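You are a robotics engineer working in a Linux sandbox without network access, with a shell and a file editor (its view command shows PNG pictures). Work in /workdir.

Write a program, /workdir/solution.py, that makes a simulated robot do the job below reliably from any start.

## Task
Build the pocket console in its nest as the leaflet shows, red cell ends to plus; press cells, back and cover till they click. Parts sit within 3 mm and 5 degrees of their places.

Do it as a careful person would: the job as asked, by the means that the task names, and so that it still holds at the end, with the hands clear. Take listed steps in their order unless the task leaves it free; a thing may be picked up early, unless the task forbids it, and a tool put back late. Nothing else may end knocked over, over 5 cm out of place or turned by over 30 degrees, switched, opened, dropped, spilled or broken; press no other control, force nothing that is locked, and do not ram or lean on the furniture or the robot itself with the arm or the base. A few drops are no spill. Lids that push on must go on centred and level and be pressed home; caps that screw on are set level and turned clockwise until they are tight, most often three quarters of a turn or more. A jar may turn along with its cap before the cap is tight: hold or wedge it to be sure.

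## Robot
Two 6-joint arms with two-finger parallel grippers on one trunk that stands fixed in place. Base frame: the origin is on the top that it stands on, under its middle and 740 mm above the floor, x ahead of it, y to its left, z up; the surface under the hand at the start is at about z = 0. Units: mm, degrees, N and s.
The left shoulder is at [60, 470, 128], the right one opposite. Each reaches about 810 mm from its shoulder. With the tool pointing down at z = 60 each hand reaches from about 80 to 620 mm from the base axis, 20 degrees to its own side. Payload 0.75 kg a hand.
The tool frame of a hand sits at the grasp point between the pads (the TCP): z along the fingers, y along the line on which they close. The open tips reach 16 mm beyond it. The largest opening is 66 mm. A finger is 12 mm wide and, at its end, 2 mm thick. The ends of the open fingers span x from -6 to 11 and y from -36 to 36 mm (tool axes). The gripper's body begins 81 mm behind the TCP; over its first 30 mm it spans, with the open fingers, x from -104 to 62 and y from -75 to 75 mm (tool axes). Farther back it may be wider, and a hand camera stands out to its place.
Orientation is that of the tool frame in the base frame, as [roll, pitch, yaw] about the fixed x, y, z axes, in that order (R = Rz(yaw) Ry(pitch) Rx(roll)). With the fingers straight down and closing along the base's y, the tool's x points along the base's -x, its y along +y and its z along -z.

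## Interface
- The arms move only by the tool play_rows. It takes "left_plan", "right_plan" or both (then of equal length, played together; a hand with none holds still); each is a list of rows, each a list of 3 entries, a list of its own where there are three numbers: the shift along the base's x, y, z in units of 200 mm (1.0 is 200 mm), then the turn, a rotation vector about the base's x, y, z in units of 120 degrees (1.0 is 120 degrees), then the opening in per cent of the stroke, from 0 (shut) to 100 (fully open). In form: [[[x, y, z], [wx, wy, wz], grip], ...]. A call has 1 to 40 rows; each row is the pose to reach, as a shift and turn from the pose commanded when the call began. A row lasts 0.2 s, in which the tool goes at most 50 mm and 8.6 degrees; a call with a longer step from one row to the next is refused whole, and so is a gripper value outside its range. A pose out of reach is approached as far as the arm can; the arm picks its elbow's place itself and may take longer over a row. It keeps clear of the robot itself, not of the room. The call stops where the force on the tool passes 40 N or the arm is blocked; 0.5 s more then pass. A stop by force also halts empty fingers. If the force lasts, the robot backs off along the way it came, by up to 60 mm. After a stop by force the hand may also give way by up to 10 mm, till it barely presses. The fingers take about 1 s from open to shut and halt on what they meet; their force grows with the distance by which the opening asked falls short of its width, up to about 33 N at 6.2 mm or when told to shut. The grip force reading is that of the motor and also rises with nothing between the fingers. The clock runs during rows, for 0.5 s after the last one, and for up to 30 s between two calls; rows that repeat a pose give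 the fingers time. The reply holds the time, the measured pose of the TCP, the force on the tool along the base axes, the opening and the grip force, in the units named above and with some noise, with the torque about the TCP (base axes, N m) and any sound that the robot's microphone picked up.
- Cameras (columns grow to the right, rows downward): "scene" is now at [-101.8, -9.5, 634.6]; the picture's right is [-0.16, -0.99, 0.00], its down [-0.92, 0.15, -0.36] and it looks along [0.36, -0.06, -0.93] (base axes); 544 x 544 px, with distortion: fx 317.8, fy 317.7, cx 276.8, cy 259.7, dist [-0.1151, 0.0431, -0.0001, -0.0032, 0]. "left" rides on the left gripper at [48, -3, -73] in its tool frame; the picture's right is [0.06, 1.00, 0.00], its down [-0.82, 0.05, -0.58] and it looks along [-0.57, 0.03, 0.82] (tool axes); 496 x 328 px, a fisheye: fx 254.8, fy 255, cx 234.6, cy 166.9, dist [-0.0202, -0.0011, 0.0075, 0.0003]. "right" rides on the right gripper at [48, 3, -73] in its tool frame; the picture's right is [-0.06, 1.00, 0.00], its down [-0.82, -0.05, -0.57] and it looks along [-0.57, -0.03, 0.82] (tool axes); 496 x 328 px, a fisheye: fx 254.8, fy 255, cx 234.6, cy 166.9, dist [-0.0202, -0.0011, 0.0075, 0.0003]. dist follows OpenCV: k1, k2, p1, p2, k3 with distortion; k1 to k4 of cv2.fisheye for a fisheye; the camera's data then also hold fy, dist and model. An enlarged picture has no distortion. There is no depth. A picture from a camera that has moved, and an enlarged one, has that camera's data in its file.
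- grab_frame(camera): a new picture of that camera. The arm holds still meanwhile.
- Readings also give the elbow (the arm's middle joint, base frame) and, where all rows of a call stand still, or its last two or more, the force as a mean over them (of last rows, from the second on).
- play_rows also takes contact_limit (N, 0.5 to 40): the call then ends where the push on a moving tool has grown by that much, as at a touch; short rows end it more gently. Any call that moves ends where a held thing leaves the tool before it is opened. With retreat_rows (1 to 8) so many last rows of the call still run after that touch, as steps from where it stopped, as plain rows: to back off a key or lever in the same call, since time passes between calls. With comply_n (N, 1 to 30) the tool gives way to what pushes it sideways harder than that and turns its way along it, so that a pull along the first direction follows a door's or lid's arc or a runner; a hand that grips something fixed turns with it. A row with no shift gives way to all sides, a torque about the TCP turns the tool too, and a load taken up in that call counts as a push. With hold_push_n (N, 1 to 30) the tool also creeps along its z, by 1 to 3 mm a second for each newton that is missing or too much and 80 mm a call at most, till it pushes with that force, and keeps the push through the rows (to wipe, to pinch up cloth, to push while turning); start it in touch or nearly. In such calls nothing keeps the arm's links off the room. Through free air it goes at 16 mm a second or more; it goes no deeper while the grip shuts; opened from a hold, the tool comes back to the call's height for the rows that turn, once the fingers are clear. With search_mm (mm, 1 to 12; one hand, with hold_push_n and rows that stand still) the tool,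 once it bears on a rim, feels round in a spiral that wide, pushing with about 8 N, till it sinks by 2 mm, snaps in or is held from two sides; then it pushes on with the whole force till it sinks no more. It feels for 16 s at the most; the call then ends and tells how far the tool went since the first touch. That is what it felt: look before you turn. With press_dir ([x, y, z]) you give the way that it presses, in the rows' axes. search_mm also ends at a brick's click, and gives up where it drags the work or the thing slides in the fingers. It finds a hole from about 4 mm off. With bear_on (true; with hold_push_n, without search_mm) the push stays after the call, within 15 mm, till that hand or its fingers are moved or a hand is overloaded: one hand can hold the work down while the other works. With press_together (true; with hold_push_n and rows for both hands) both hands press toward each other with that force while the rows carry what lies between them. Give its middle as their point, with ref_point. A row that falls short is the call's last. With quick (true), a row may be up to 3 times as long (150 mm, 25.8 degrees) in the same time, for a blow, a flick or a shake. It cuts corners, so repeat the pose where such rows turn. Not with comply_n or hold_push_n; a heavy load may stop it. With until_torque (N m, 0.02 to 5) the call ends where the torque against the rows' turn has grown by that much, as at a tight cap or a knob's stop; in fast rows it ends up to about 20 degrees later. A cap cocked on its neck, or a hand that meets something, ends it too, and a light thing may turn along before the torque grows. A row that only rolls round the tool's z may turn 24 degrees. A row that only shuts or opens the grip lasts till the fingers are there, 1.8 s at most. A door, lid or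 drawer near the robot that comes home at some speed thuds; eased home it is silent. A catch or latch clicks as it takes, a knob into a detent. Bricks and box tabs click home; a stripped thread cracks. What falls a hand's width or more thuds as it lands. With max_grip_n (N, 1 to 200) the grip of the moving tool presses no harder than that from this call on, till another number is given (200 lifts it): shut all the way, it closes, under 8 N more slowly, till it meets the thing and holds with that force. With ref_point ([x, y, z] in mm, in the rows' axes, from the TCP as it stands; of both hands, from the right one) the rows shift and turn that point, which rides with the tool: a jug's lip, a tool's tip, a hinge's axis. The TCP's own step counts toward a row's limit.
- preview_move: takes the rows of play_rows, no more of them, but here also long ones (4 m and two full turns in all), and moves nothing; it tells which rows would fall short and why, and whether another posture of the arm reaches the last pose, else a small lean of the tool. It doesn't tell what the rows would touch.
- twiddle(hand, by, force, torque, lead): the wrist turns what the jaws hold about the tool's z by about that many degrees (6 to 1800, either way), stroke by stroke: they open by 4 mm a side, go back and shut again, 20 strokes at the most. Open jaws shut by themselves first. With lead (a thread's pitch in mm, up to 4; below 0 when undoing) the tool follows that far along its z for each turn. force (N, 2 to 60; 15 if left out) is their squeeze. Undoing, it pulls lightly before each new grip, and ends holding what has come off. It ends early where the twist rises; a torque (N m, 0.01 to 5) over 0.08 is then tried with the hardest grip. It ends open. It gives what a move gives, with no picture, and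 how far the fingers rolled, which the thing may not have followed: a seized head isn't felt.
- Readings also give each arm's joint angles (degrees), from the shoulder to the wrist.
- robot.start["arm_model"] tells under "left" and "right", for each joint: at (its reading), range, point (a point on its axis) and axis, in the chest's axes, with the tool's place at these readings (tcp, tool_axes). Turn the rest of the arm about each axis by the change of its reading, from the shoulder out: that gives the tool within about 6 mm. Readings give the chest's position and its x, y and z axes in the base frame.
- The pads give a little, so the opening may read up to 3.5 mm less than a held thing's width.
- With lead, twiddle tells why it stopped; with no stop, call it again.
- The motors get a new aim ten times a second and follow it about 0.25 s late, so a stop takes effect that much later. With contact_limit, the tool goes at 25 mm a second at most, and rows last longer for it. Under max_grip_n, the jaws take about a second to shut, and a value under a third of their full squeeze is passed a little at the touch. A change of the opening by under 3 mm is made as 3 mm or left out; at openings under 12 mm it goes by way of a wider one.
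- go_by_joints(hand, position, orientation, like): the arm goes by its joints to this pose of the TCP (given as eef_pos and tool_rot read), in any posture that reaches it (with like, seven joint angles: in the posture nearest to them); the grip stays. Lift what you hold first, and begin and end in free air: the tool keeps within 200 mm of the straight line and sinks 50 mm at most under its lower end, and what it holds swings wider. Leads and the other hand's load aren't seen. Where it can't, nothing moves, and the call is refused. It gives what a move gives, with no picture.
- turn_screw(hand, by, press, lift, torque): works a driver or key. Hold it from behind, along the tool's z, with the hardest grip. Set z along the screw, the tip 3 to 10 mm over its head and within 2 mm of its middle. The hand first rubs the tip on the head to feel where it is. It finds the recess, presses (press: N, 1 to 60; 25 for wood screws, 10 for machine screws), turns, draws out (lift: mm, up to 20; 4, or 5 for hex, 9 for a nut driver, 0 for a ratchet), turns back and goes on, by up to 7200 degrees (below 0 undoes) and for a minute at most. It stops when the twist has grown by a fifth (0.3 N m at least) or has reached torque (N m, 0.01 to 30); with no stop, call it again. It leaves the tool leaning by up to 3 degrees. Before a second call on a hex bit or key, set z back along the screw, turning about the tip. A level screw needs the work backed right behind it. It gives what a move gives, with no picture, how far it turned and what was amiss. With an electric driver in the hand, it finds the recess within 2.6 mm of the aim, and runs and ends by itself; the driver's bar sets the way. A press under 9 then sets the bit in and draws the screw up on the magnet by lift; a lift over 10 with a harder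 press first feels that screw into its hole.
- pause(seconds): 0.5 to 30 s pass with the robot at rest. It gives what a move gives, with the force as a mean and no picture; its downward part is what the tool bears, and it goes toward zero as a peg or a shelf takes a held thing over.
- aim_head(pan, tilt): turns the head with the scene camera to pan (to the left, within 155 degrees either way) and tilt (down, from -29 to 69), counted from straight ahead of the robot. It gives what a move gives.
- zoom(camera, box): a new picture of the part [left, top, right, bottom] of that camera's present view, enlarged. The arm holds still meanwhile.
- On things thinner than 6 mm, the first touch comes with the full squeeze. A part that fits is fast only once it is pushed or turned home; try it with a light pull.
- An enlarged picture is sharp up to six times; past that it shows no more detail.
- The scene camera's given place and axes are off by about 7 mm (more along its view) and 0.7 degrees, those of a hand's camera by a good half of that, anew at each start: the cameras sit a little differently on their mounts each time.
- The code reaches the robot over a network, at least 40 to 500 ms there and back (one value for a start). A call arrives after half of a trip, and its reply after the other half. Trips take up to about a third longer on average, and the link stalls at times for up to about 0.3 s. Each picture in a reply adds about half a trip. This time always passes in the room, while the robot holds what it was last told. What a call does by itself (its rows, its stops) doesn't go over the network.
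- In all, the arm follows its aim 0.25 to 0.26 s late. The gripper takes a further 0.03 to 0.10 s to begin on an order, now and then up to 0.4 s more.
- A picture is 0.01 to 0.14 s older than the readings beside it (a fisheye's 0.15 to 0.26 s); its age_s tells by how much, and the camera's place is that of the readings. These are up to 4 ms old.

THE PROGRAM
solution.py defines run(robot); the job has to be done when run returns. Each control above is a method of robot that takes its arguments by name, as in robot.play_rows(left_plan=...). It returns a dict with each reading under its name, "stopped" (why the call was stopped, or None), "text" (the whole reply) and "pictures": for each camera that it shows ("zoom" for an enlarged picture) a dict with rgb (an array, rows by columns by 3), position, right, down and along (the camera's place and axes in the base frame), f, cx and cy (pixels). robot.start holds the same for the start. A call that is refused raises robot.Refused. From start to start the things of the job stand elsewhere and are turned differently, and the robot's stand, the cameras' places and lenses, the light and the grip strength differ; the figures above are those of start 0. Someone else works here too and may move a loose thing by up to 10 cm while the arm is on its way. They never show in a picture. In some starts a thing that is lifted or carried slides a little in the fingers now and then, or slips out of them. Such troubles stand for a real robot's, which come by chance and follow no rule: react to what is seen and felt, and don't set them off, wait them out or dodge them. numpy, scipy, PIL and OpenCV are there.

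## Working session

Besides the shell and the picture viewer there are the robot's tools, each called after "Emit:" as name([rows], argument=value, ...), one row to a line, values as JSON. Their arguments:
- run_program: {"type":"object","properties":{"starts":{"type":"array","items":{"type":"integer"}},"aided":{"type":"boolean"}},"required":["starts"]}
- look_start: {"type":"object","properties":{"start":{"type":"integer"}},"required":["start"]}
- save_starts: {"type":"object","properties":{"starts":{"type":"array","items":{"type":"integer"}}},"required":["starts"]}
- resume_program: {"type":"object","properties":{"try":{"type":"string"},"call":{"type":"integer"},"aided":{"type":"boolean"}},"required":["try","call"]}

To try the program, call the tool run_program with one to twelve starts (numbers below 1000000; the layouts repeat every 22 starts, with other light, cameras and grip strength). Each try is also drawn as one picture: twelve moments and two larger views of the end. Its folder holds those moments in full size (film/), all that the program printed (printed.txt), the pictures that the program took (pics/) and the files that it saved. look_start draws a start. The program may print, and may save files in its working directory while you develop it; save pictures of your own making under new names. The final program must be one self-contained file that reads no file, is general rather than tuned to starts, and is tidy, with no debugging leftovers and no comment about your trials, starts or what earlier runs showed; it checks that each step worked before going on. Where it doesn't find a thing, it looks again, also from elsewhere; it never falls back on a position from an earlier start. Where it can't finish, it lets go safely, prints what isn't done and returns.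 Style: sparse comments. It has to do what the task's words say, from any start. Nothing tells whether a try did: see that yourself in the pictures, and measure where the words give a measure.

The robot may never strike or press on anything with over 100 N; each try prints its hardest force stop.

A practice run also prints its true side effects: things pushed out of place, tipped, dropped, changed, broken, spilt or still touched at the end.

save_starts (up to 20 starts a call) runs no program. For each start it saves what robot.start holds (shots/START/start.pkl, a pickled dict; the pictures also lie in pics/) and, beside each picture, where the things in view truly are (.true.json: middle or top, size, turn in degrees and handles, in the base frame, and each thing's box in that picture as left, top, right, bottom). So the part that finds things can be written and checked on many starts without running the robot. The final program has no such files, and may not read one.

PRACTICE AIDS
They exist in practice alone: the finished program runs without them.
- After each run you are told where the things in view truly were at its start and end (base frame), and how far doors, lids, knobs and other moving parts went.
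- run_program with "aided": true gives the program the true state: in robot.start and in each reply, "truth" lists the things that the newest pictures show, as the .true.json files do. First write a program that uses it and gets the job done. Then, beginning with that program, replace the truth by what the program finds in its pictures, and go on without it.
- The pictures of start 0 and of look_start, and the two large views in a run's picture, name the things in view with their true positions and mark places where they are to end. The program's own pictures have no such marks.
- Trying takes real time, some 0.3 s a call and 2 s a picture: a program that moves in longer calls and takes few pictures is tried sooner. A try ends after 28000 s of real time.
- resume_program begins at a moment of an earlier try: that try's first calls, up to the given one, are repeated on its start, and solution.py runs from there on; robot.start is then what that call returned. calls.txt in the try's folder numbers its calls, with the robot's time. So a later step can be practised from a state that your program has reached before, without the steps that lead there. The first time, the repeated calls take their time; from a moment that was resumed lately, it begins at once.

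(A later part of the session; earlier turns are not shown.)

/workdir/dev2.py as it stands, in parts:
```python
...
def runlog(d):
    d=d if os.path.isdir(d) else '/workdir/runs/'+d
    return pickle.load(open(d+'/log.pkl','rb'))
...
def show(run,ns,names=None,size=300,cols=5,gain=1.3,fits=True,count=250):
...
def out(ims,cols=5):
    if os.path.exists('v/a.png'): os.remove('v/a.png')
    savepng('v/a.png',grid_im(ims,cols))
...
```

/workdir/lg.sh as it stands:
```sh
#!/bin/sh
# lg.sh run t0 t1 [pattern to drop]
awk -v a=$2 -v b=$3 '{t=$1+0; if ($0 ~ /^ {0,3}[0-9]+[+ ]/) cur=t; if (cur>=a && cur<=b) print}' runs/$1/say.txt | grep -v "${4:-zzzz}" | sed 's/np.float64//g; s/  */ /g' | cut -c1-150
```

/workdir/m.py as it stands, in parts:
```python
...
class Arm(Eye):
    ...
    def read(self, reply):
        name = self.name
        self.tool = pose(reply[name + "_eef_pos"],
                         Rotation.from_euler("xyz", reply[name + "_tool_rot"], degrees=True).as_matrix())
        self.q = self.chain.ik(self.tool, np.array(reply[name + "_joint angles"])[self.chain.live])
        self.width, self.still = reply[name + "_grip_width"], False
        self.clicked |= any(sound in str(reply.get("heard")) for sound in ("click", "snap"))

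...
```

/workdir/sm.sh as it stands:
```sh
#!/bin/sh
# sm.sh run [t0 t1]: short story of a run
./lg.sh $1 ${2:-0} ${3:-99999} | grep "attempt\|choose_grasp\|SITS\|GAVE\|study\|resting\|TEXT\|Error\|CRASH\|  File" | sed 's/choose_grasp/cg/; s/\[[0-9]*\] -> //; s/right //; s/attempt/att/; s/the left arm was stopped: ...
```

Emit:
run_program(starts=[3,5,9,15,22,23,26,30,38,40,41])

```text
start 3: the program ran to its end; ended at 1437 s after 1255 calls; force stops 0; side effects: none; picture: runs/024_start3/film.png
truly, at the start (base frame, mm): screen module middle [195.0, -216.0, 14.0], turned -89.0 degrees; small speaker middle [110.0, -347.0, 8.0], turned 47.0 degrees; cross keycap middle [199.0, -276.0, 16.0], turned -89.0 degrees; round orange keycap middle [84.0, -186.0, 10.0], turned 4.0 degrees; round teal keycap middle [190.0, -160.0, 6.0], turned -10.0 degrees; shoulder keycap middle [93.0, -231.0, 15.0], turned -89.0 degrees; shoulder keycap middle [95.0, -295.0, 15.0], turned -89.0 degrees; round contact pad middle [200.0, -322.0, 13.0], turned -89.0 degrees; oval contact pad middle [144.0, -322.0, 13.0], turned -89.0 degrees; console main board middle [158.0, 196.0, 20.0], turned -83.0 degrees; small cell middle [107.0, 143.0, 14.0], turned -83.0 degrees; small cell middle [75.0, 139.0, 14.0], turned -83.0 degrees; console back middle [232.0, 206.0, 12.0], turned -83.0 degrees; battery cover middle [79.0, 232.0, 15.0], turned -83.0 degrees; yellow cloth middle [290.0, 486.0, 16.0], its own corners [[265.0, 555.0, 1.0], [214.0, 472.0, 1.0], [344.0, 367.0, 1.0], [384.0, 545.0, 1.0]], 34% lying open; key tray middle [144.0, -263.0, 15.0], turned -89.0 degrees
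truly, at the end (base frame, mm): console back middle [170.0, -30.0, 40.0], turned -90.0 degrees; battery cover middle [170.0, -30.0, 50.0], turned -90.0 degrees; key tray middle [144.0, -263.0, 15.0], turned -89.0 degrees; board tray middle [156.0, 196.0, 15.0], turned -83.0 degrees; yellow cloth middle [290.0, 486.0, 16.0], its own corners [[265.0, 555.0, 1.0], [214.0, 472.0, 1.0], [344.0, 367.0, 1.0], [384.0, 545.0, 1.0]], 34% lying open; orange t-shirt middle [298.0, -530.0, 30.0], its own corners (two of the hem, then the upper outer ends) [[221.0, -510.0, 2.0], [288.0, -559.0, 5.0], [286.0, -616.0, 1.0], [243.0, -441.0, 1.0]], the middle of its top edge [396.0, -555.0, 9.0], 18% lying open; console face middle [170.0, -30.0, 29.0], turned -90.0 degrees; assembly nest middle [170.0, -30.0, 13.0], turned -90.0 degrees; teal handheld middle [220.0, 660.0, 9.0], turned 0.0 degrees; pocket console leaflet middle [430.0, 23.0, 133.0], turned -85.0 degrees; brown mailer right inner wall middle [76.0, 719.0, 2.0], turned to 0.0 degrees (shut 90.0, open 0.0)
truly, parts that move: brown mailer right inner wall turns from 90 (shut) to 0 (open) degrees: 0 at the start, 0 to 0 on the way, 0 at the end

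start 5: the program ran to its end; ended at 1226 s after 1191 calls; force stops 0; side effects: none; picture: runs/024_start5/film.png
truly, at the start (base frame, mm): screen module middle [188.0, -221.0, 14.0], turned -90.0 degrees; small speaker middle [170.0, -167.0, 9.0], turned -175.0 degrees; cross keycap middle [191.0, -281.0, 16.0], turned -90.0 degrees; round orange keycap middle [223.0, -163.0, 6.0], turned 91.0 degrees; round teal keycap middle [70.0, -345.0, 10.0], turned -14.0 degrees; shoulder keycap middle [86.0, -233.0, 15.0], turned -90.0 degrees; shoulder keycap middle [86.0, -297.0, 15.0], turned -90.0 degrees; round contact pad middle [191.0, -327.0, 13.0], turned -90.0 degrees; oval contact pad middle [135.0, -325.0, 13.0], turned -90.0 degrees; console main board middle [157.0, 199.0, 20.0], turned -90.0 degrees; small cell middle [99.0, 152.0, 14.0], turned -90.0 degrees; small cell middle [67.0, 152.0, 14.0], turned -90.0 degrees; console back middle [231.0, 199.0, 12.0], turned -90.0 degrees; battery cover middle [83.0, 244.0, 15.0], turned -90.0 degrees; pocket console leaflet middle [430.0, -27.0, 133.0], turned -87.0 degrees; console face middle [170.0, -30.0, 29.0], turned -90.0 degrees
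truly, at the end (base frame, mm): console back middle [170.0, -30.0, 40.0], turned -90.0 degrees; battery cover middle [170.0, -30.0, 50.0], turned -90.0 degrees; key tray middle [137.0, -267.0, 15.0], turned -90.0 degrees; board tray middle [155.0, 199.0, 15.0], turned -90.0 degrees; yellow cloth middle [290.0, 486.0, 16.0], its own corners [[265.0, 555.0, 1.0], [214.0, 472.0, 1.0], [344.0, 367.0, 1.0], [384.0, 545.0, 1.0]], 34% lying open; orange t-shirt middle [298.0, -530.0, 30.0], its own corners (two of the hem, then the upper outer ends) [[221.0, -510.0, 2.0], [288.0, -559.0, 5.0], [286.0, -616.0, 1.0], [243.0, -441.0, 1.0]], the middle of its top edge [396.0, -555.0, 9.0], 18% lying open; console face middle [170.0, -30.0, 29.0], turned -90.0 degrees; assembly nest middle [170.0, -30.0, 13.0], turned -90.0 degrees; teal handheld middle [220.0, 660.0, 9.0], turned 0.0 degrees; pocket console leaflet middle [430.0, -27.0, 133.0], turned -87.0 degrees; brown mailer right inner wall middle [76.0, 719.0, 2.0], turned to 0.0 degrees (shut 90.0, open 0.0)
truly, parts that move: brown mailer right inner wall turns from 90 (shut) to 0 (open) degrees: 0 at the start, 0 to 0 on the way, 0 at the end

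start 9: the program ran to its end; ended at 1322 s after 1266 calls; force stops 0; side effects: none; picture: runs/024_start9/film.png
truly, at the start (base frame, mm): screen module middle [192.0, -219.0, 14.0], turned -90.0 degrees; small speaker middle [132.0, -366.0, 9.0], turned -117.0 degrees; cross keycap middle [194.0, -279.0, 16.0], turned -90.0 degrees; round orange keycap middle [52.0, -204.0, 16.0], turned 30.0 degrees; round teal keycap middle [123.0, -224.0, 10.0], turned 88.0 degrees; shoulder keycap middle [90.0, -231.0, 15.0], turned -90.0 degrees; shoulder keycap middle [90.0, -295.0, 15.0], turned -90.0 degrees; round contact pad middle [194.0, -325.0, 13.0], turned -90.0 degrees; oval contact pad middle [138.0, -323.0, 13.0], turned -90.0 degrees; console main board middle [132.0, 227.0, 20.0], turned -91.0 degrees; small cell middle [73.0, 182.0, 14.0], turned -91.0 degrees; small cell middle [41.0, 182.0, 14.0], turned -91.0 degrees; console back middle [206.0, 226.0, 12.0], turned -91.0 degrees; battery cover middle [58.0, 274.0, 15.0], turned -91.0 degrees; yellow cloth middle [290.0, 486.0, 16.0], its own corners [[265.0, 555.0, 1.0], [214.0, 472.0, 1.0], [344.0, 367.0, 1.0], [384.0, 545.0, 1.0]], 34% lying open; pocket console leaflet middle [430.0, -29.0, 133.0], turned -97.0 degrees
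truly, at the end (base frame, mm): shoulder keycap middle [198.0, -81.0, 27.0], turned -89.0 degrees; console back middle [170.0, -30.0, 40.0], turned -90.0 degrees; battery cover middle [170.0, -30.0, 50.0], turned -90.0 degrees; key tray middle [140.0, -265.0, 15.0], turned -90.0 degrees; board tray middle [130.0, 227.0, 15.0], turned -91.0 degrees; yellow cloth middle [290.0, 486.0, 16.0], its own corners [[265.0, 555.0, 1.0], [214.0, 472.0, 1.0], [344.0, 367.0, 1.0], [384.0, 545.0, 1.0]], 34% lying open; orange t-shirt middle [298.0, -530.0, 30.0], its own corners (two of the hem, then the upper outer ends) [[221.0, -510.0, 2.0], [288.0, -559.0, 5.0], [286.0, -616.0, 1.0], [243.0, -441.0, 1.0]], the middle of its top edge [396.0, -555.0, 9.0], 18% lying open; console face middle [170.0, -30.0, 29.0], turned -90.0 degrees; assembly nest middle [170.0, -30.0, 13.0], turned -90.0 degrees; teal handheld middle [220.0, 660.0, 9.0], turned 0.0 degrees; pocket console leaflet middle [430.0, -29.0, 133.0], turned -97.0 degrees; brown mailer right inner wall middle [76.0, 719.0, 2.0], turned to 0.0 degrees (shut 90.0, open 0.0)
truly, parts that move: brown mailer right inner wall turns from 90 (shut) to 0 (open) degrees: 0 at the start, 0 to 0 on the way, 0 at the end

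start 15: the program ran to its end; ended at 1665 s after 1380 calls; force stops 1, the hardest at 40 N; side effects: none; picture: runs/024_start15/film.png
truly, at the start (base frame, mm): screen module middle [192.0, -219.0, 14.0], turned -90.0 degrees; small speaker middle [31.0, -193.0, 4.0], turned 9.0 degrees; cross keycap middle [194.0, -279.0, 16.0], turned -90.0 degrees; round orange keycap middle [161.0, -278.0, 10.0], turned 27.0 degrees; round teal keycap middle [133.0, -179.0, 10.0], turned -44.0 degrees; shoulder keycap middle [90.0, -231.0, 15.0], turned -90.0 degrees; shoulder keycap middle [90.0, -295.0, 15.0], turned -90.0 degrees; round contact pad middle [194.0, -325.0, 13.0], turned -90.0 degrees; oval contact pad middle [138.0, -323.0, 13.0], turned -90.0 degrees; console main board middle [131.0, 191.0, 20.0], turned -85.0 degrees; small cell middle [77.0, 140.0, 14.0], turned -85.0 degrees; small cell middle [45.0, 138.0, 14.0], turned -85.0 degrees; console back middle [205.0, 197.0, 12.0], turned -85.0 degrees; battery cover middle [53.0, 231.0, 15.0], turned -85.0 degrees; pocket console leaflet middle [419.0, -69.0, 133.0], turned -79.0 degrees; console face middle [170.0, -30.0, 29.0], turned -90.0 degrees
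truly, at the end (base frame, mm): console back middle [170.0, -30.0, 40.0], turned -90.0 degrees; battery cover middle [170.0, -30.0, 50.0], turned -90.0 degrees; key tray middle [140.0, -265.0, 15.0], turned -90.0 degrees; board tray middle [129.0, 191.0, 15.0], turned -85.0 degrees; yellow cloth middle [290.0, 486.0, 16.0], its own corners [[265.0, 555.0, 1.0], [214.0, 472.0, 1.0], [344.0, 367.0, 1.0], [384.0, 545.0, 1.0]], 34% lying open; orange t-shirt middle [298.0, -530.0, 30.0], its own corners (two of the hem, then the upper outer ends) [[221.0, -510.0, 2.0], [288.0, -559.0, 5.0], [286.0, -616.0, 1.0], [243.0, -441.0, 1.0]], the middle of its top edge [396.0, -555.0, 9.0], 18% lying open; pocket console leaflet middle [419.0, -69.0, 133.0], turned -79.0 degrees; console face middle [170.0, -30.0, 29.0], turned -90.0 degrees; assembly nest middle [170.0, -30.0, 13.0], turned -90.0 degrees; teal handheld middle [220.0, 660.0, 9.0], turned 0.0 degrees

start 22: the program ran to its end; ended at 1611 s after 1446 calls; force stops 0; side effects: none; picture: runs/024_start22/film.png
truly, at the start (base frame, mm): screen module middle [192.0, -219.0, 14.0], turned -90.0 degrees; small speaker middle [95.0, -337.0, 8.0], turned 138.0 degrees; cross keycap middle [139.0, -371.0, 8.0], turned -45.0 degrees; round orange keycap middle [59.0, -238.0, 10.0], turned 62.0 degrees; round teal keycap middle [86.0, -182.0, 10.0], turned -112.0 degrees; shoulder keycap middle [90.0, -231.0, 15.0], turned -90.0 degrees; shoulder keycap middle [90.0, -295.0, 15.0], turned -90.0 degrees; round contact pad middle [194.0, -325.0, 13.0], turned -90.0 degrees; oval contact pad middle [138.0, -323.0, 13.0], turned -90.0 degrees; console main board middle [145.0, 195.0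, 20.0], turned -94.0 degrees; small cell middle [84.0, 153.0, 14.0], turned -94.0 degrees; small cell middle [52.0, 155.0, 14.0], turned -94.0 degrees; console back middle [219.0, 190.0, 12.0], turned -94.0 degrees; battery cover middle [75.0, 246.0, 15.0], turned -94.0 degrees; pocket console leaflet middle [428.0, 59.0, 133.0], turned -94.0 degrees; console face middle [170.0, -30.0, 29.0], turned -90.0 degrees
truly, at the end (base frame, mm): console back middle [170.0, -30.0, 42.0], turned -90.0 degrees; battery cover middle [170.0, -30.0, 51.0], turned -90.0 degrees; key tray middle [140.0, -266.0, 15.0], turned -90.0 degrees; board tray middle [143.0, 195.0, 15.0], turned -94.0 degrees; yellow cloth middle [289.0, 487.0, 16.0], its own corners [[265.0, 555.0, 1.0], [214.0, 472.0, 1.0], [344.0, 367.0, 1.0], [384.0, 545.0, 1.0]], 34% lying open; orange t-shirt middle [299.0, -530.0, 30.0], its own corners (two of the hem, then the upper outer ends) [[221.0, -509.0, 2.0], [288.0, -559.0, 5.0], [286.0, -615.0, 1.0], [243.0, -441.0, 1.0]], the middle of its top edge [396.0, -555.0, 9.0], 18% lying open; console face middle [170.0, -29.0, 29.0], turned -90.0 degrees; assembly nest middle [170.0, -30.0, 13.0], turned -90.0 degrees; pocket console leaflet middle [428.0, 59.0, 133.0], turned -94.0 degrees; teal handheld middle [220.0, 660.0, 9.0], turned 0.0 degrees

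start 23: the program ran to its end; ended at 3568 s after 2243 calls; force stops 1, the hardest at 40 N; side effects: none; picture: runs/024_start23/film.png
truly, at the start (base frame, mm): screen module middle [192.0, -219.0, 14.0], turned -90.0 degrees; small speaker middle [62.0, -183.0, 11.0], turned 61.0 degrees; cross keycap middle [91.0, -335.0, 10.0], turned 82.0 degrees; round orange keycap middle [136.0, -161.0, 6.0], turned -33.0 degrees; round teal keycap middle [43.0, -210.0, 6.0], turned 55.0 degrees; shoulder keycap middle [90.0, -231.0, 15.0], turned -90.0 degrees; shoulder keycap middle [90.0, -295.0, 15.0], turned -90.0 degrees; round contact pad middle [194.0, -325.0, 13.0], turned -90.0 degrees; oval contact pad middle [138.0, -323.0, 13.0], turned -90.0 degrees; console main board middle [136.0, 226.0, 20.0], turned -93.0 degrees; small cell middle [76.0, 183.0, 14.0], turned -93.0 degrees; small cell middle [44.0, 185.0, 14.0], turned -93.0 degrees; console back middle [210.0, 222.0, 12.0], turned -93.0 degrees; battery cover middle [65.0, 276.0, 15.0], turned -93.0 degrees; pocket console leaflet middle [419.0, 84.0, 133.0], turned -91.0 degrees; console face middle [170.0, -30.0, 29.0], turned -90.0 degrees
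truly, at the end (base frame, mm): screen module middle [192.0, -219.0, 14.0], turned -90.0 degrees; small speaker middle [274.0, -408.0, 4.0], turned 166.0 degrees; cross keycap middle [91.0, -335.0, 10.0], turned 82.0 degrees; round orange keycap middle [136.0, -161.0, 6.0], turned -33.0 degrees; round teal keycap middle [43.0, -210.0, 6.0], turned 55.0 degrees; shoulder keycap middle [89.0, -231.0, 15.0], turned -90.0 degrees; shoulder keycap middle [89.0, -295.0, 15.0], turned -90.0 degrees; round contact pad middle [194.0, -325.0, 13.0], turned -89.0 degrees; oval contact pad middle [138.0, -323.0, 13.0], turned -90.0 degrees; console main board middle [136.0, 226.0, 20.0], turned -93.0 degrees; small cell middle [76.0, 183.0, 14.0], turned -93.0 degrees; small cell middle [44.0, 185.0, 14.0], turned -93.0 degrees; console back middle [210.0, 222.0, 12.0], turned -93.0 degrees; battery cover middle [65.0, 276.0, 15.0], turned -93.0 degrees; key tray middle [140.0, -265.0, 15.0], turned -90.0 degrees; board tray middle [134.0, 226.0, 15.0], turned -93.0 degrees
Stopped because the speaker was not found. Not fitted: speaker, screen, teal key, orange key, cross key, left shoulder key, right shoulder key, oval pad, round pad, board, far cell, near cell, back, cover.

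start 26: the program ran to its end; ended at 1540 s after 1251 calls; force stops 0; side effects: none; picture: runs/024_start26/film.png
truly, at the start (base frame, mm): screen module middle [192.0, -219.0, 14.0], turned -90.0 degrees; small speaker middle [58.0, -172.0, 14.0], turned 23.0 degrees; cross keycap middle [98.0, -162.0, 10.0], turned -178.0 degrees; round orange keycap middle [239.0, -180.0, 6.0], turned 92.0 degrees; round teal keycap middle [195.0, -297.0, 10.0], turned 91.0 degrees; shoulder keycap middle [90.0, -231.0, 15.0], turned -90.0 degrees; shoulder keycap middle [90.0, -295.0, 15.0], turned -90.0 degrees; round contact pad middle [194.0, -325.0, 13.0], turned -90.0 degrees; oval contact pad middle [138.0, -323.0, 13.0], turned -90.0 degrees; console main board middle [140.0, 185.0, 20.0], turned -93.0 degrees; small cell middle [80.0, 143.0, 14.0], turned -93.0 degrees; small cell middle [48.0, 145.0, 14.0], turned -93.0 degrees; console back middle [214.0, 181.0, 12.0], turned -93.0 degrees; battery cover middle [69.0, 236.0, 15.0], turned -93.0 degrees; pocket console leaflet middle [430.0, 20.0, 133.0], turned -87.0 degrees; console face middle [170.0, -30.0, 29.0], turned -90.0 degrees
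truly, at the end (base frame, mm): console back middle [170.0, -29.0, 40.0], turned -90.0 degrees; battery cover middle [170.0, -29.0, 50.0], turned -90.0 degrees; key tray middle [140.0, -265.0, 15.0], turned -90.0 degrees; board tray middle [138.0, 186.0, 15.0], turned -93.0 degrees; yellow cloth middle [289.0, 487.0, 16.0], its own corners [[265.0, 555.0, 1.0], [214.0, 472.0, 1.0], [344.0, 367.0, 1.0], [384.0, 545.0, 1.0]], 34% lying open; orange t-shirt middle [299.0, -530.0, 30.0], its own corners (two of the hem, then the upper outer ends) [[221.0, -509.0, 2.0], [288.0, -559.0, 5.0], [286.0, -615.0, 1.0], [243.0, -441.0, 1.0]], the middle of its top edge [396.0, -555.0, 9.0], 18% lying open; console face middle [170.0, -29.0, 29.0], turned -90.0 degrees; assembly nest middle [170.0, -30.0, 13.0], turned -90.0 degrees; teal handheld middle [220.0, 660.0, 9.0], turned 0.0 degrees; pocket console leaflet middle [430.0, 20.0, 133.0], turned -87.0 degrees

start 30: the program ran to its end; ended at 554 s after 450 calls; force stops 2, the hardest at 44 N; side effects: none; picture: runs/024_start30/film.png
truly, at the start (base frame, mm): screen module middle [190.0, -220.0, 14.0], turned -91.0 degrees; small speaker middle [125.0, -177.0, 12.0], turned -76.0 degrees; cross keycap middle [121.0, -273.0, 10.0], turned -162.0 degrees; round teal keycap middle [61.0, -305.0, 10.0], turned -154.0 degrees; shoulder keycap middle [88.0, -230.0, 15.0], turned -91.0 degrees; shoulder keycap middle [87.0, -294.0, 15.0], turned -91.0 degrees; round contact pad middle [191.0, -326.0, 13.0], turned -91.0 degrees; oval contact pad middle [135.0, -323.0, 13.0], turned -91.0 degrees; console main board middle [137.0, 198.0, 20.0], turned -85.0 degrees; small cell middle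 [83.0, 146.0, 14.0], turned -85.0 degrees; small cell middle [51.0, 143.0, 14.0], turned -85.0 degrees; console back middle [210.0, 205.0, 12.0], turned -85.0 degrees; battery cover middle [59.0, 237.0, 15.0], turned -85.0 degrees; pocket console leaflet middle [417.0, -77.0, 133.0], turned -81.0 degrees; console face middle [170.0, -30.0, 29.0], turned -90.0 degrees; assembly nest middle [170.0, -30.0, 13.0], turned -90.0 degrees
truly, at the end (base frame, mm): screen module middle [191.0, -215.0, 14.0], turned -91.0 degrees; small speaker middle [124.0, -181.0, 8.0], turned -66.0 degrees; cross keycap middle [122.0, -268.0, 10.0], turned -166.0 degrees; round orange keycap middle [88.0, -174.0, 10.0], turned 111.0 degrees; round teal keycap middle [61.0, -299.0, 10.0], turned -155.0 degrees; shoulder keycap middle [89.0, -225.0, 15.0], turned -91.0 degrees; shoulder keycap middle [87.0, -288.0, 15.0], turned -91.0 degrees; round contact pad middle [191.0, -321.0, 13.0], turned -91.0 degrees; oval contact pad middle [135.0, -318.0, 13.0], turned -91.0 degrees; console main board middle [137.0, 198.0, 20.0], turned -85.0 degrees; small cell middle [83.0, 146.0, 14.0], turned -85.0 degrees; small cell middle [51.0, 143.0, 14.0], turned -85.0 degrees; console back middle [210.0, 205.0, 12.0], turned -85.0 degrees; battery cover middle [59.0, 237.0, 15.0], turned -85.0 degrees; key tray middle [138.0, -260.0, 15.0], turned -91.0 degrees; board tray middle [135.0, 198.0, 15.0], turned -85.0 degrees
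Stopped because the fingers did not get round the speaker. Not fitted: speaker, screen, teal key, orange key, cross key, left shoulder key, right shoulder key, oval pad, round pad, board, far cell, near cell, back, cover.

start 38: the program ran to its end; ended at 1567 s after 1359 calls; force stops 0; side effects: none; picture: runs/024_start38/film.png
truly, at the start (base frame, mm): screen module middle [192.0, -219.0, 14.0], turned -90.0 degrees; small speaker middle [178.0, -164.0, 9.0], turned -179.0 degrees; cross keycap middle [194.0, -279.0, 16.0], turned -90.0 degrees; round orange keycap middle [154.0, -277.0, 10.0], turned 1.0 degrees; round teal keycap middle [69.0, -349.0, 10.0], turned -104.0 degrees; shoulder keycap middle [90.0, -231.0, 15.0], turned -90.0 degrees; shoulder keycap middle [90.0, -295.0, 15.0], turned -90.0 degrees; round contact pad middle [194.0, -325.0, 13.0], turned -90.0 degrees; oval contact pad middle [138.0, -323.0, 13.0], turned -90.0 degrees; console main board middle [137.0, 250.0, 20.0], turned -72.0 degrees; small cell middle [96.0, 188.0, 14.0], turned -72.0 degrees; small cell middle [66.0, 178.0, 14.0], turned -72.0 degrees; console back middle [207.0, 273.0, 12.0], turned -72.0 degrees; battery cover middle [52.0, 270.0, 15.0], turned -72.0 degrees; pocket console leaflet middle [423.0, -100.0, 133.0], turned -85.0 degrees; console face middle [170.0, -30.0, 29.0], turned -90.0 degrees
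truly, at the end (base frame, mm): console back middle [170.0, -30.0, 40.0], turned -90.0 degrees; battery cover middle [170.0, -30.0, 50.0], turned -91.0 degrees; key tray middle [140.0, -265.0, 15.0], turned -90.0 degrees; board tray middle [135.0, 249.0, 15.0], turned -72.0 degrees; yellow cloth middle [289.0, 487.0, 16.0], its own corners [[265.0, 555.0, 1.0], [214.0, 472.0, 1.0], [344.0, 367.0, 1.0], [384.0, 545.0, 1.0]], 34% lying open; orange t-shirt middle [299.0, -530.0, 30.0], its own corners (two of the hem, then the upper outer ends) [[221.0, -509.0, 2.0], [288.0, -559.0, 5.0], [286.0, -615.0, 1.0], [243.0, -441.0, 1.0]], the middle of its top edge [396.0, -555.0, 9.0], 18% lying open; pocket console leaflet middle [423.0, -100.0, 133.0], turned -85.0 degrees; console face middle [170.0, -30.0, 29.0], turned -90.0 degrees; assembly nest middle [170.0, -30.0, 13.0], turned -90.0 degrees; teal handheld middle [220.0, 660.0, 9.0], turned 0.0 degrees

start 40: the program ran to its end; ended at 1391 s after 1178 calls; force stops 0; side effects: none; picture: runs/024_start40/film.png
truly, at the start (base frame, mm): screen module middle [192.0, -219.0, 14.0], turned -90.0 degrees; small speaker middle [95.0, -192.0, 8.0], turned -81.0 degrees; cross keycap middle [194.0, -279.0, 16.0], turned -90.0 degrees; round orange keycap middle [174.0, -162.0, 6.0], turned 36.0 degrees; round teal keycap middle [58.0, -161.0, 6.0], turned 140.0 degrees; shoulder keycap middle [90.0, -231.0, 15.0], turned -90.0 degrees; shoulder keycap middle [90.0, -295.0, 15.0], turned -90.0 degrees; round contact pad middle [194.0, -325.0, 13.0], turned -90.0 degrees; oval contact pad middle [138.0, -323.0, 13.0], turned -90.0 degrees; console main board middle [153.0, 208.0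, 20.0], turned -97.0 degrees; small cell middle [90.0, 170.0, 14.0], turned -97.0 degrees; small cell middle [58.0, 174.0, 14.0], turned -97.0 degrees; console back middle [226.0, 199.0, 12.0], turned -97.0 degrees; battery cover middle [85.0, 263.0, 15.0], turned -97.0 degrees; pocket console leaflet middle [419.0, 52.0, 133.0], turned -85.0 degrees; console face middle [170.0, -30.0, 29.0], turned -90.0 degrees
truly, at the end (base frame, mm): console back middle [170.0, -29.0, 40.0], turned -90.0 degrees; battery cover middle [170.0, -29.0, 50.0], turned -90.0 degrees; key tray middle [140.0, -265.0, 15.0], turned -90.0 degrees; board tray middle [151.0, 208.0, 15.0], turned -97.0 degrees; yellow cloth middle [289.0, 487.0, 16.0], its own corners [[265.0, 555.0, 1.0], [214.0, 472.0, 1.0], [344.0, 367.0, 1.0], [384.0, 545.0, 1.0]], 34% lying open; orange t-shirt middle [299.0, -530.0, 30.0], its own corners (two of the hem, then the upper outer ends) [[221.0, -509.0, 2.0], [288.0, -559.0, 5.0], [286.0, -615.0, 1.0], [243.0, -441.0, 1.0]], the middle of its top edge [396.0, -555.0, 9.0], 18% lying open; console face middle [170.0, -29.0, 29.0], turned -90.0 degrees; pocket console leaflet middle [419.0, 52.0, 133.0], turned -85.0 degrees; assembly nest middle [170.0, -30.0, 13.0], turned -90.0 degrees; teal handheld middle [220.0, 660.0, 9.0], turned 0.0 degrees

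start 41: the program ran to its end; ended at 5371 s after 2723 calls; force stops 0; side effects: none; picture: runs/024_start41/film.png
truly, at the start (base frame, mm): screen module middle [192.0, -219.0, 14.0], turned -90.0 degrees; small speaker middle [87.0, -346.0, 8.0], turned -23.0 degrees; cross keycap middle [43.0, -225.0, 11.0], turned -105.0 degrees; round orange keycap middle [86.0, -197.0, 10.0], turned -114.0 degrees; round teal keycap middle [158.0, -223.0, 10.0], turned -116.0 degrees; shoulder keycap middle [90.0, -231.0, 15.0], turned -90.0 degrees; shoulder keycap middle [90.0, -295.0, 15.0], turned -90.0 degrees; round contact pad middle [194.0, -325.0, 13.0], turned -90.0 degrees; oval contact pad middle [138.0, -323.0, 13.0], turned -90.0 degrees; console main board middle [127.0, 195.0, 20.0], turned -89.0 degrees; small cell middle [70.0, 148.0, 14.0], turned -89.0 degrees; small cell middle [38.0, 147.0, 14.0], turned -89.0 degrees; console back middle [201.0, 197.0, 12.0], turned -89.0 degrees; battery cover middle [52.0, 240.0, 15.0], turned -89.0 degrees; pocket console leaflet middle [420.0, 3.0, 133.0], turned -86.0 degrees; console face middle [170.0, -30.0, 29.0], turned -90.0 degrees
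truly, at the end (base frame, mm): screen module middle [170.0, -30.0, 26.0], turned -90.0 degrees; small speaker middle [153.0, 17.0, 26.0], turned -81.0 degrees; cross keycap middle [167.0, -80.0, 23.0], turned 180.0 degrees; round orange keycap middle [171.0, 27.0, 23.0], turned -127.0 degrees; round teal keycap middle [179.0, 12.0, 23.0], turned -24.0 degrees; shoulder keycap middle [197.0, 22.0, 27.0], turned -90.0 degrees; shoulder keycap middle [197.0, -82.0, 27.0], turned -90.0 degrees; round contact pad middle [167.0, -80.0, 29.0], turned -90.0 degrees; oval contact pad middle [175.0, 20.0, 29.0], turned 118.0 degrees; console main board middle [64.0, 149.0, 29.0], turned -90.0 degrees; small cell middle [76.0, 149.0, 23.0], turned -87.0 degrees; small cell middle [37.0, 149.0, 15.0], turned -87.0 degrees; console back middle [199.0, 196.0, 12.0], turned -89.0 degrees; battery cover middle [43.0, 223.0, 15.0], turned -98.0 degrees; key tray middle [140.0, -265.0, 15.0], turned -90.0 degrees; board tray middle [123.0, 195.0, 15.0], turned -89.0 degrees
Stopped because the far cell was not found. Not fitted: far cell, near cell, back, cover.
```

```bash
cd /workdir; echo == 30; ./lg.sh 024_start30 150 235 | head -40;  echo == 23; ./sm.sh 024_start23 | head -30; echo == 41; ./sm.sh 024_start41 | sed -n '/cg left board/,$p' | head -24
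```

```text
== 30
 154 #56 obs right key tray 0.88 199 [ 1.34 -0.13 -0.29 0.21 -0.37 0.08] [0.12 0.13 0.45]
 158 #58 obs right key tray 0.82 200 [ 1.3 0.47 0.88 0.24 0.2 -0.07] [-0.61 -0.17 -0.35]
 166 #60 obs right key tray 0.9 362 [-1.51 2.03 0.03 0.06 -0.42 0.2 ] [ 0.56 -1.35 -0.27]
 166+0 #61 choose_grasp right speaker [0] -> (grip12/6.7 <0.2 -0.1 5.4 l170> 20)
 176 #62 obs right key tray 0.95 363 [ 0.69 -0.09 -0.1 0.05 -0.54 -0.1 ] [ 0.02 -0.67 -0.05]
 179+0 #63 align <131.4 -178.0 12.3 l158> [0] -> None [ 0.58 4.74 -12.16] [-0.1 0. -0.2]
 179+3 #63 creep <131.3 -180.2 17.9 l158> [3] -> None [ 0.37 0.22 -0.57] [-0.5 0.1 -0.4]
 182+8 #63 guide <131.4 -178.0 12.3 l158> [8] -> 2.18 [-0.73 -1.1 -2.18] [-0.4 -0.1 -0.4]
 166+23 #63 pick right speaker [14] -> !! the fingers did not get round the speaker
 166+23 #63 attempt speaker [14] -> !! the fingers did not get round the speaker
 189+2 #63 recover [2] -> None
 196 #64 obs scene face 0.84 343 [ 0.09 -0.06 -0.1 0.11 0.01 0.06] [-0.03 0.03 0.08]
 196 #65 obs scene key tray 0.92 389 [ 0.31 1.09 -0.28 -0.14 0.11 -0.31] [-0.21 -0.57 0.21]
 196 #66 obs scene board tray 0.92 367 [-0.1 -0.53 -0.21 0.17 -0.14 -0.02] [-0.05 0.01 0.19]
 192+4 #66 look_round [1] -> None
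 DRIFT [ 0.1 0.33 0.42 0.1 -0.1 -0.01] 2
 203 #67 obs right key tray 0.84 193 [-0.17 0.07 -0.39 0.17 -0.25 -0.1 ] [ 0.15 -0.39 0.22]
 206 #69 obs right key tray 0.84 231 [ 1.38 0.31 0.77 0.19 0.12 -0.19] [-0.69 -0.38 -0.45]
 215 #71 obs right key tray 0.91 357 [-1.16 2.08 -0.21 0.05 -0.3 -0.04] [ 0.31 -1.69 -0.21]
 196+19 #72 study speaker [ 131.66 -176.59 11.22] [8] -> True
 196+19 #72 locate speaker [8] -> None
 215+0 #72 choose_grasp right speaker [0] -> (grip12/6.7 <0.1 -0.2 5.4 l170> 20)
 225 #73 obs right key tray 0.9 246 [ 0.57 -0.69 -0.61 0. -0.31 -0.13] [-0.06 -0.58 0.3 ]
 226+0 #74 align <134.9 -178.1 11.8 l163> [0] -> None [ 0.22 4.28 -11.82] [ 0.1 0. -0.2]
 226+5 #74 creep <135.3 -179.9 17.5 l163> [5] -> None [-0.52 0.19 0.24] [-0.4 0. -0.4]
 231+7 #74 guide <134.9 -178.1 11.8 l163> [7] -> 2.51 [ 0.15 -0.56 -2.51] [-0.6 0. -0.4]
 215+23 #74 pick right speaker [15] -> !! the fingers did not get round the speaker
 196+42 #74 attempt speaker [23] -> !! the fingers did not get round the speaker
 166+381#140fit_in speaker [178] -> !! the fingers did not get round the speaker
== 23
 9+63 #25 study cross key [ 82.48 -339.87 9.54] True
 84+19 #37 study orange key [ 127.11 -157.84 19.93] True
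 113+19 #49 study teal key [ 36.99 -208.23 10.04] True
 142+18 #61 study speaker [ 57.77 -182.78 10.08] True
 160+0 #61 cg speaker (grip12/6.7 <0.0 0.0 5.4 l180> 20)
 160+22 #63 att speaker !! the arm was stopped: stopped in row 1 (right hand): the force on the tool pass
 TEXT heard: thud
 188+18 #72 study speaker [ 58.52 -182.26 11.22] False
 216+24 #84 study speaker [132.13 -91.45 20.21] False
 240+29 #90 study speaker [ 145.33 -105.85 20.21] False
 269+31 #96 study speaker [ 269.8 -405.69 10.22] False
 300+26 #102 study speaker [ 217. -244.89 10.22] False
 326+24 #108 study speaker [ 214.6 -260.49 10.22] False
 362+19 #115 study speaker [ 167. -209.92 10.35] False
 390+27 #122 study speaker [ 92.08 -346.07 10.38] False
 441+25 #131 study speaker [ 39.92 -306.07 10.31] False
 490+27 #139 study speaker [154.82 -42.99 10.19] False
 536+25 #147 study speaker [127.85 -71.21 10.27] False
 621+16 #162 study speaker [156.8 210.49 10.73] False
 648+20 #169 study speaker [139.51 179.48 10.41] False
 683+16 #177 study speaker [152.61 239.29 10.42] False
 188+521#178 att speaker !! the speaker was not found
 721+19 #193 study speaker [ 270.84 -407.91 10.29] False
 740+32 #199 study speaker [ 126.84 -323.91 10.29] False
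 772+27 #205 study speaker [ 216.84 -251.91 10.29] False
 799+25 #211 study speaker [136.6 -95. 20.18] False
 825+27 #217 study speaker [ 151. -105.8 20.18] False
 866+18 #224 study speaker [ 169.07 -230.91 10.44] False
 913+25 #234 study speaker [ 42.9 -306.94 10.45] False
 952+23 #241 study speaker [139.27 -78. 10.2 ] False
== 41
1358+0 #187 cg left board (grip49.4/7 <13.0 0.0 5.5 l180> 57)
1456 #199 SITS board [0.6 0.4] [ 0.1 0.6 -0.4 0.7 -0. -0. ] 0.7 
1303+153#199 att board True
1456+0 #199 cg left far cell (grip10/0 <0.0 -0.3 -2.0 l170> 18)
1571 #213 SITS far cell [1.8 3.6] [ 1.1 -1.4 3.6 -1.5 0. 0. ] 0.89 
1456+115#213 att far cell False
1585 #217 SITS far cell [1.6 3.5] [ 1.1 -1.2 3.5 -1.4 0. 0. ] 0.9 
1585+0 #217 cg left far cell (grip10/0 <0.0 0.0 -2.0 l180> 18)
1571+67 #223 att far cell !! the board is not made out
1644+0 #223 resting left far cell <73.3 149.2 14.7 l0>
1687+34 #233 study far cell [ 73.44 144.19 24.91] False
1740+31 #245 study far cell [ 49.52 135.88 10.55] False
1771+46 #251 study far cell [ 71.12 111.88 10.55] False
1818+33 #257 study far cell [70.01 83.59 19.77] False
1894+21 #266 study far cell [224.5 192.53 10.56] False
1954+21 #275 study far cell [141.13 -81.06 9.92] False
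1997+24 #283 study far cell [ 130.36 -112.48 9.9 ] False
2042+27 #290 study far cell [158.38 13.51 9.9 ] False
2090+33 #297 study far cell [130.03 -72.57 9.93] False
2147+24 #304 study far cell [ 215.88 -278.58 9.72] False
2185+7 #305 study far cell [ -25.37 -401.55 9.74] !! the arm fell short
2216+23 #313 study far cell [ 217.63 -262.55 9.74] False
2255+34 #320 study far cell [ 52.67 -296.5 9.74] False
1687+602#320 att far cell !! the far cell was not found
```

```bash
cd /workdir && cat > t2.py <<'E'
exec(open('dev2.py').read())
L=runlog('024_start30'); ims=show(L,[57,59,61,63,74],size=300)
L=runlog('024_start23'); ims+=show(L,[57,59,61,63,62],size=300)+show(L,[92,94,96,191,193],size=300)
out(ims,5)
E
python t2.py; ./lg.sh 024_start23 140 188; ./lg.sh 024_start30 0 140 | grep obs | head -24
```

```text
 142 #50 obs scene face 0.81 343 [-0.04 -0.02 0.39 0.03 0.04 0.02] [ 0.05 0.04 -0.16]
 142 #51 obs scene key tray 0.76 360 [ 0.18 0.22 -0.47 -0.25 0.52 -0.1 ] [-0.13 -0.13 0.13]
 142 #52 obs scene board tray 0.9 368 [-0.32 -0.25 0.46 -0.09 -0.32 -0.08] [ 0.11 0.03 -0.1 ]
 148 #56 obs right key tray 0.84 210 [-0.37 -0.18 0.27 0.1 -0.33 0.04] [ 0.06 -0.05 0.26]
 151 #58 obs right key tray 0.8 222 [ 0.52 -0.49 -0.46 -0.28 -0.13 0.13] [-0.17 0.26 0.38]
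 160 #60 obs right key tray 0.93 394 [-0.15 0.58 -0.43 -0.15 -0.58 -0.22] [ 0.03 -0.2 0.63]
 142+18 #61 study speaker [ 57.77 -182.78 10.08] [6] -> True
 160+0 #61 choose_grasp right speaker [0] -> (grip12/6.7 <0.0 0.0 5.4 l180> 20)
 171 #62 obs right key tray 0.78 296 [-0.27 0.41 -0.05 -0.16 0.03 -0.09] [ 0.15 -0.28 0.24]
 173+0 #63 align <59.2 -182.3 12.5 l158> [0] -> None [ -4.37 0.64 -11.81] [ 0.2 0.1 -0.2]
 173+2 #63 creep <61.4 -182.6 18.1 l158> [2] -> None [ 0.33 -0.02 -1. ] [-0.2 0.2 -0.2]
 175+6 #63 guide <59.2 -182.3 12.5 l158> [6] -> -0.67 [0.49 0.45 0.67] [-0.6 0.2 -0.2]
 EXTRA {} stopped in row 1 (right hand): the force on the tool passed its limit at 40 N (the readings are from after the stop); the commanded pose is 
 160+22 #63 pick right speaker [12] -> !! the right arm was stopped: stopped in row 1 (right hand): the force on the tool passed its limit at 40 N (th
 160+22 #63 attempt speaker [12] -> !! the right arm was stopped: stopped in row 1 (right hand): the force on the tool passed its limit at 40 N (the r
 182+3 #63 recover [3] -> None
 188 #64 obs scene face 0.83 339 [-0.02 0.03 0.22 0.02 0.07 0. ] [ 0.04 -0. -0.11]
 188 #65 obs scene key tray 0.71 377 [-0.52 -0.18 -0.03 0.07 -0.04 0.06] [0.3 0.12 0. ]
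 188 #66 obs scene board tray 0.91 374 [ 0.11 0. 0.34 -0.16 -0.28 -0.07] [ 0.12 0.02 -0.12]
 185+3 #66 look_round [1] -> None
 EXTRA {'heard': 'thud'} None
 TEXT heard: thud
 188+18 #72 study speaker [ 58.52 -182.26 11.22] [7] -> False
 188+521#178 locate speaker [151] -> !! the speaker was not found
 188+521#178 attempt speaker [151] -> !! the speaker was not found
 160+3401#808fit_in speaker [943] -> !! the speaker was not found
 10 #2 obs scene face 0.82 346 [-0.84 0.16 -7.94 0.24 -0.33 0.53] [-0.04 0.03 0.13]
 10 #4 obs scene key tray 0.84 375 [-1.84 -0.73 0.67 -0.08 -0.3 -0.56] [0.02 0.01 0.01]
 10 #6 obs scene board tray 0.94 337 [ 0.02 -0.31 0.2 0.21 -0.3 -2.02] [-0.03 -0.03 0.17]
 10 #7 obs scene face 0.84 344 [ 0.05 -0.03 -0.16 0.08 0.08 0.05] [-0. 0. 0.08]
 10 #8 obs scene key tray 0.86 353 [ 0.77 -0.84 -1.5 -0.17 -0.03 0.01] [-0.2 0.19 0.26]
 10 #9 obs scene board tray 0.93 365 [-0.09 0.32 -0.05 0.1 -0.17 -0.02] [-0.04 -0.05 0.13]
 34 #16 obs right key tray 0.82 266 [-10.61 -9.1 -7.75 -2.1 2.1 -0.06] [-0.06 -0.02 0.21]
 41 #17 obs right key tray 0.77 316 [ 2.26 10.35 1.4 1. -1.24 -0.23] [ 0.88 -1.4 0.48]
 45 #18 obs right face 0.84 400 [ 6.93 0.68 -0.18 0.53 -2.02 -0.23] [-0.09 -0.57 0.51]
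 51 #19 obs right face 0.82 297 [ 0.53 -2.5 1.29 0.44 -0.47 -0.13] [-0.08 0.49 -0.12]
 56 #20 obs right key tray 0.74 262 [-1.01 -0.5 -2.42 0.03 -0.38 0.08] [0.14 0.34 1.07]
 60 #22 obs right key tray 0.76 298 [-0.34 2.46 2.22 0.84 -0.09 0.17] [ 0.07 -0.01 -0.16]
 69 #24 obs right key tray 0.63 305 [-0.95 0.64 0.03 0.65 -0.83 0.12] [ 0.67 -0.12 -0.08]
 79 #26 obs scene face 0.85 342 [-0.03 0.03 -0.19 0.13 0.08 0.08] [ 0.01 -0.03 0.11]
 79 #27 obs scene key tray 0.92 381 [ 0.26 -0.22 -0.04 -0.14 0.05 -0.11] [-0.11 0.06 0.06]
 79 #28 obs scene board tray 0.92 368 [-0.02 0.1 -0.22 0.16 -0.12 0. ] [-0.04 -0. 0.13]
 84 #32 obs right key tray 0.93 232 [-0.37 -0.57 -0.79 0.76 -0.12 0.18] [0.45 0.18 0.31]
 88 #34 obs right key tray 0.74 185 [ 1.16 0.4 0.38 0.33 -0.1 0.07] [-0.33 -0.1 -0.08]
 98 #36 obs right key tray 0.59 397 [ 1. 0.89 1.72 0.57 1.51 -0.18] [-1. -0.84 -1.36]
 108 #38 obs scene face 0.82 338 [-0.04 0.02 -0.13 0.05 0.1 0.04] [ 0.02 -0.01 0.1 ]
 108 #39 obs scene key tray 0.93 385 [ 0.27 -0.1 0.08 -0.16 0.11 -0.16] [-0.14 0.02 0. ]
 108 #40 obs scene board tray 0.92 368 [-0.07 -0.02 -0.24 0.18 -0.1 0. ] [-0.03 0.04 0.13]
 115 #44 obs right key tray 0.83 213 [-1.47 0.21 -1.91 0. -0.36 0.09] [ 0.11 -0.47 0.33]
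 122 #46 obs right key tray 0.74 201 [-1.82 -2.42 0.12 0.49 -0.04 0.09] [0.97 1.22 0.12]
```

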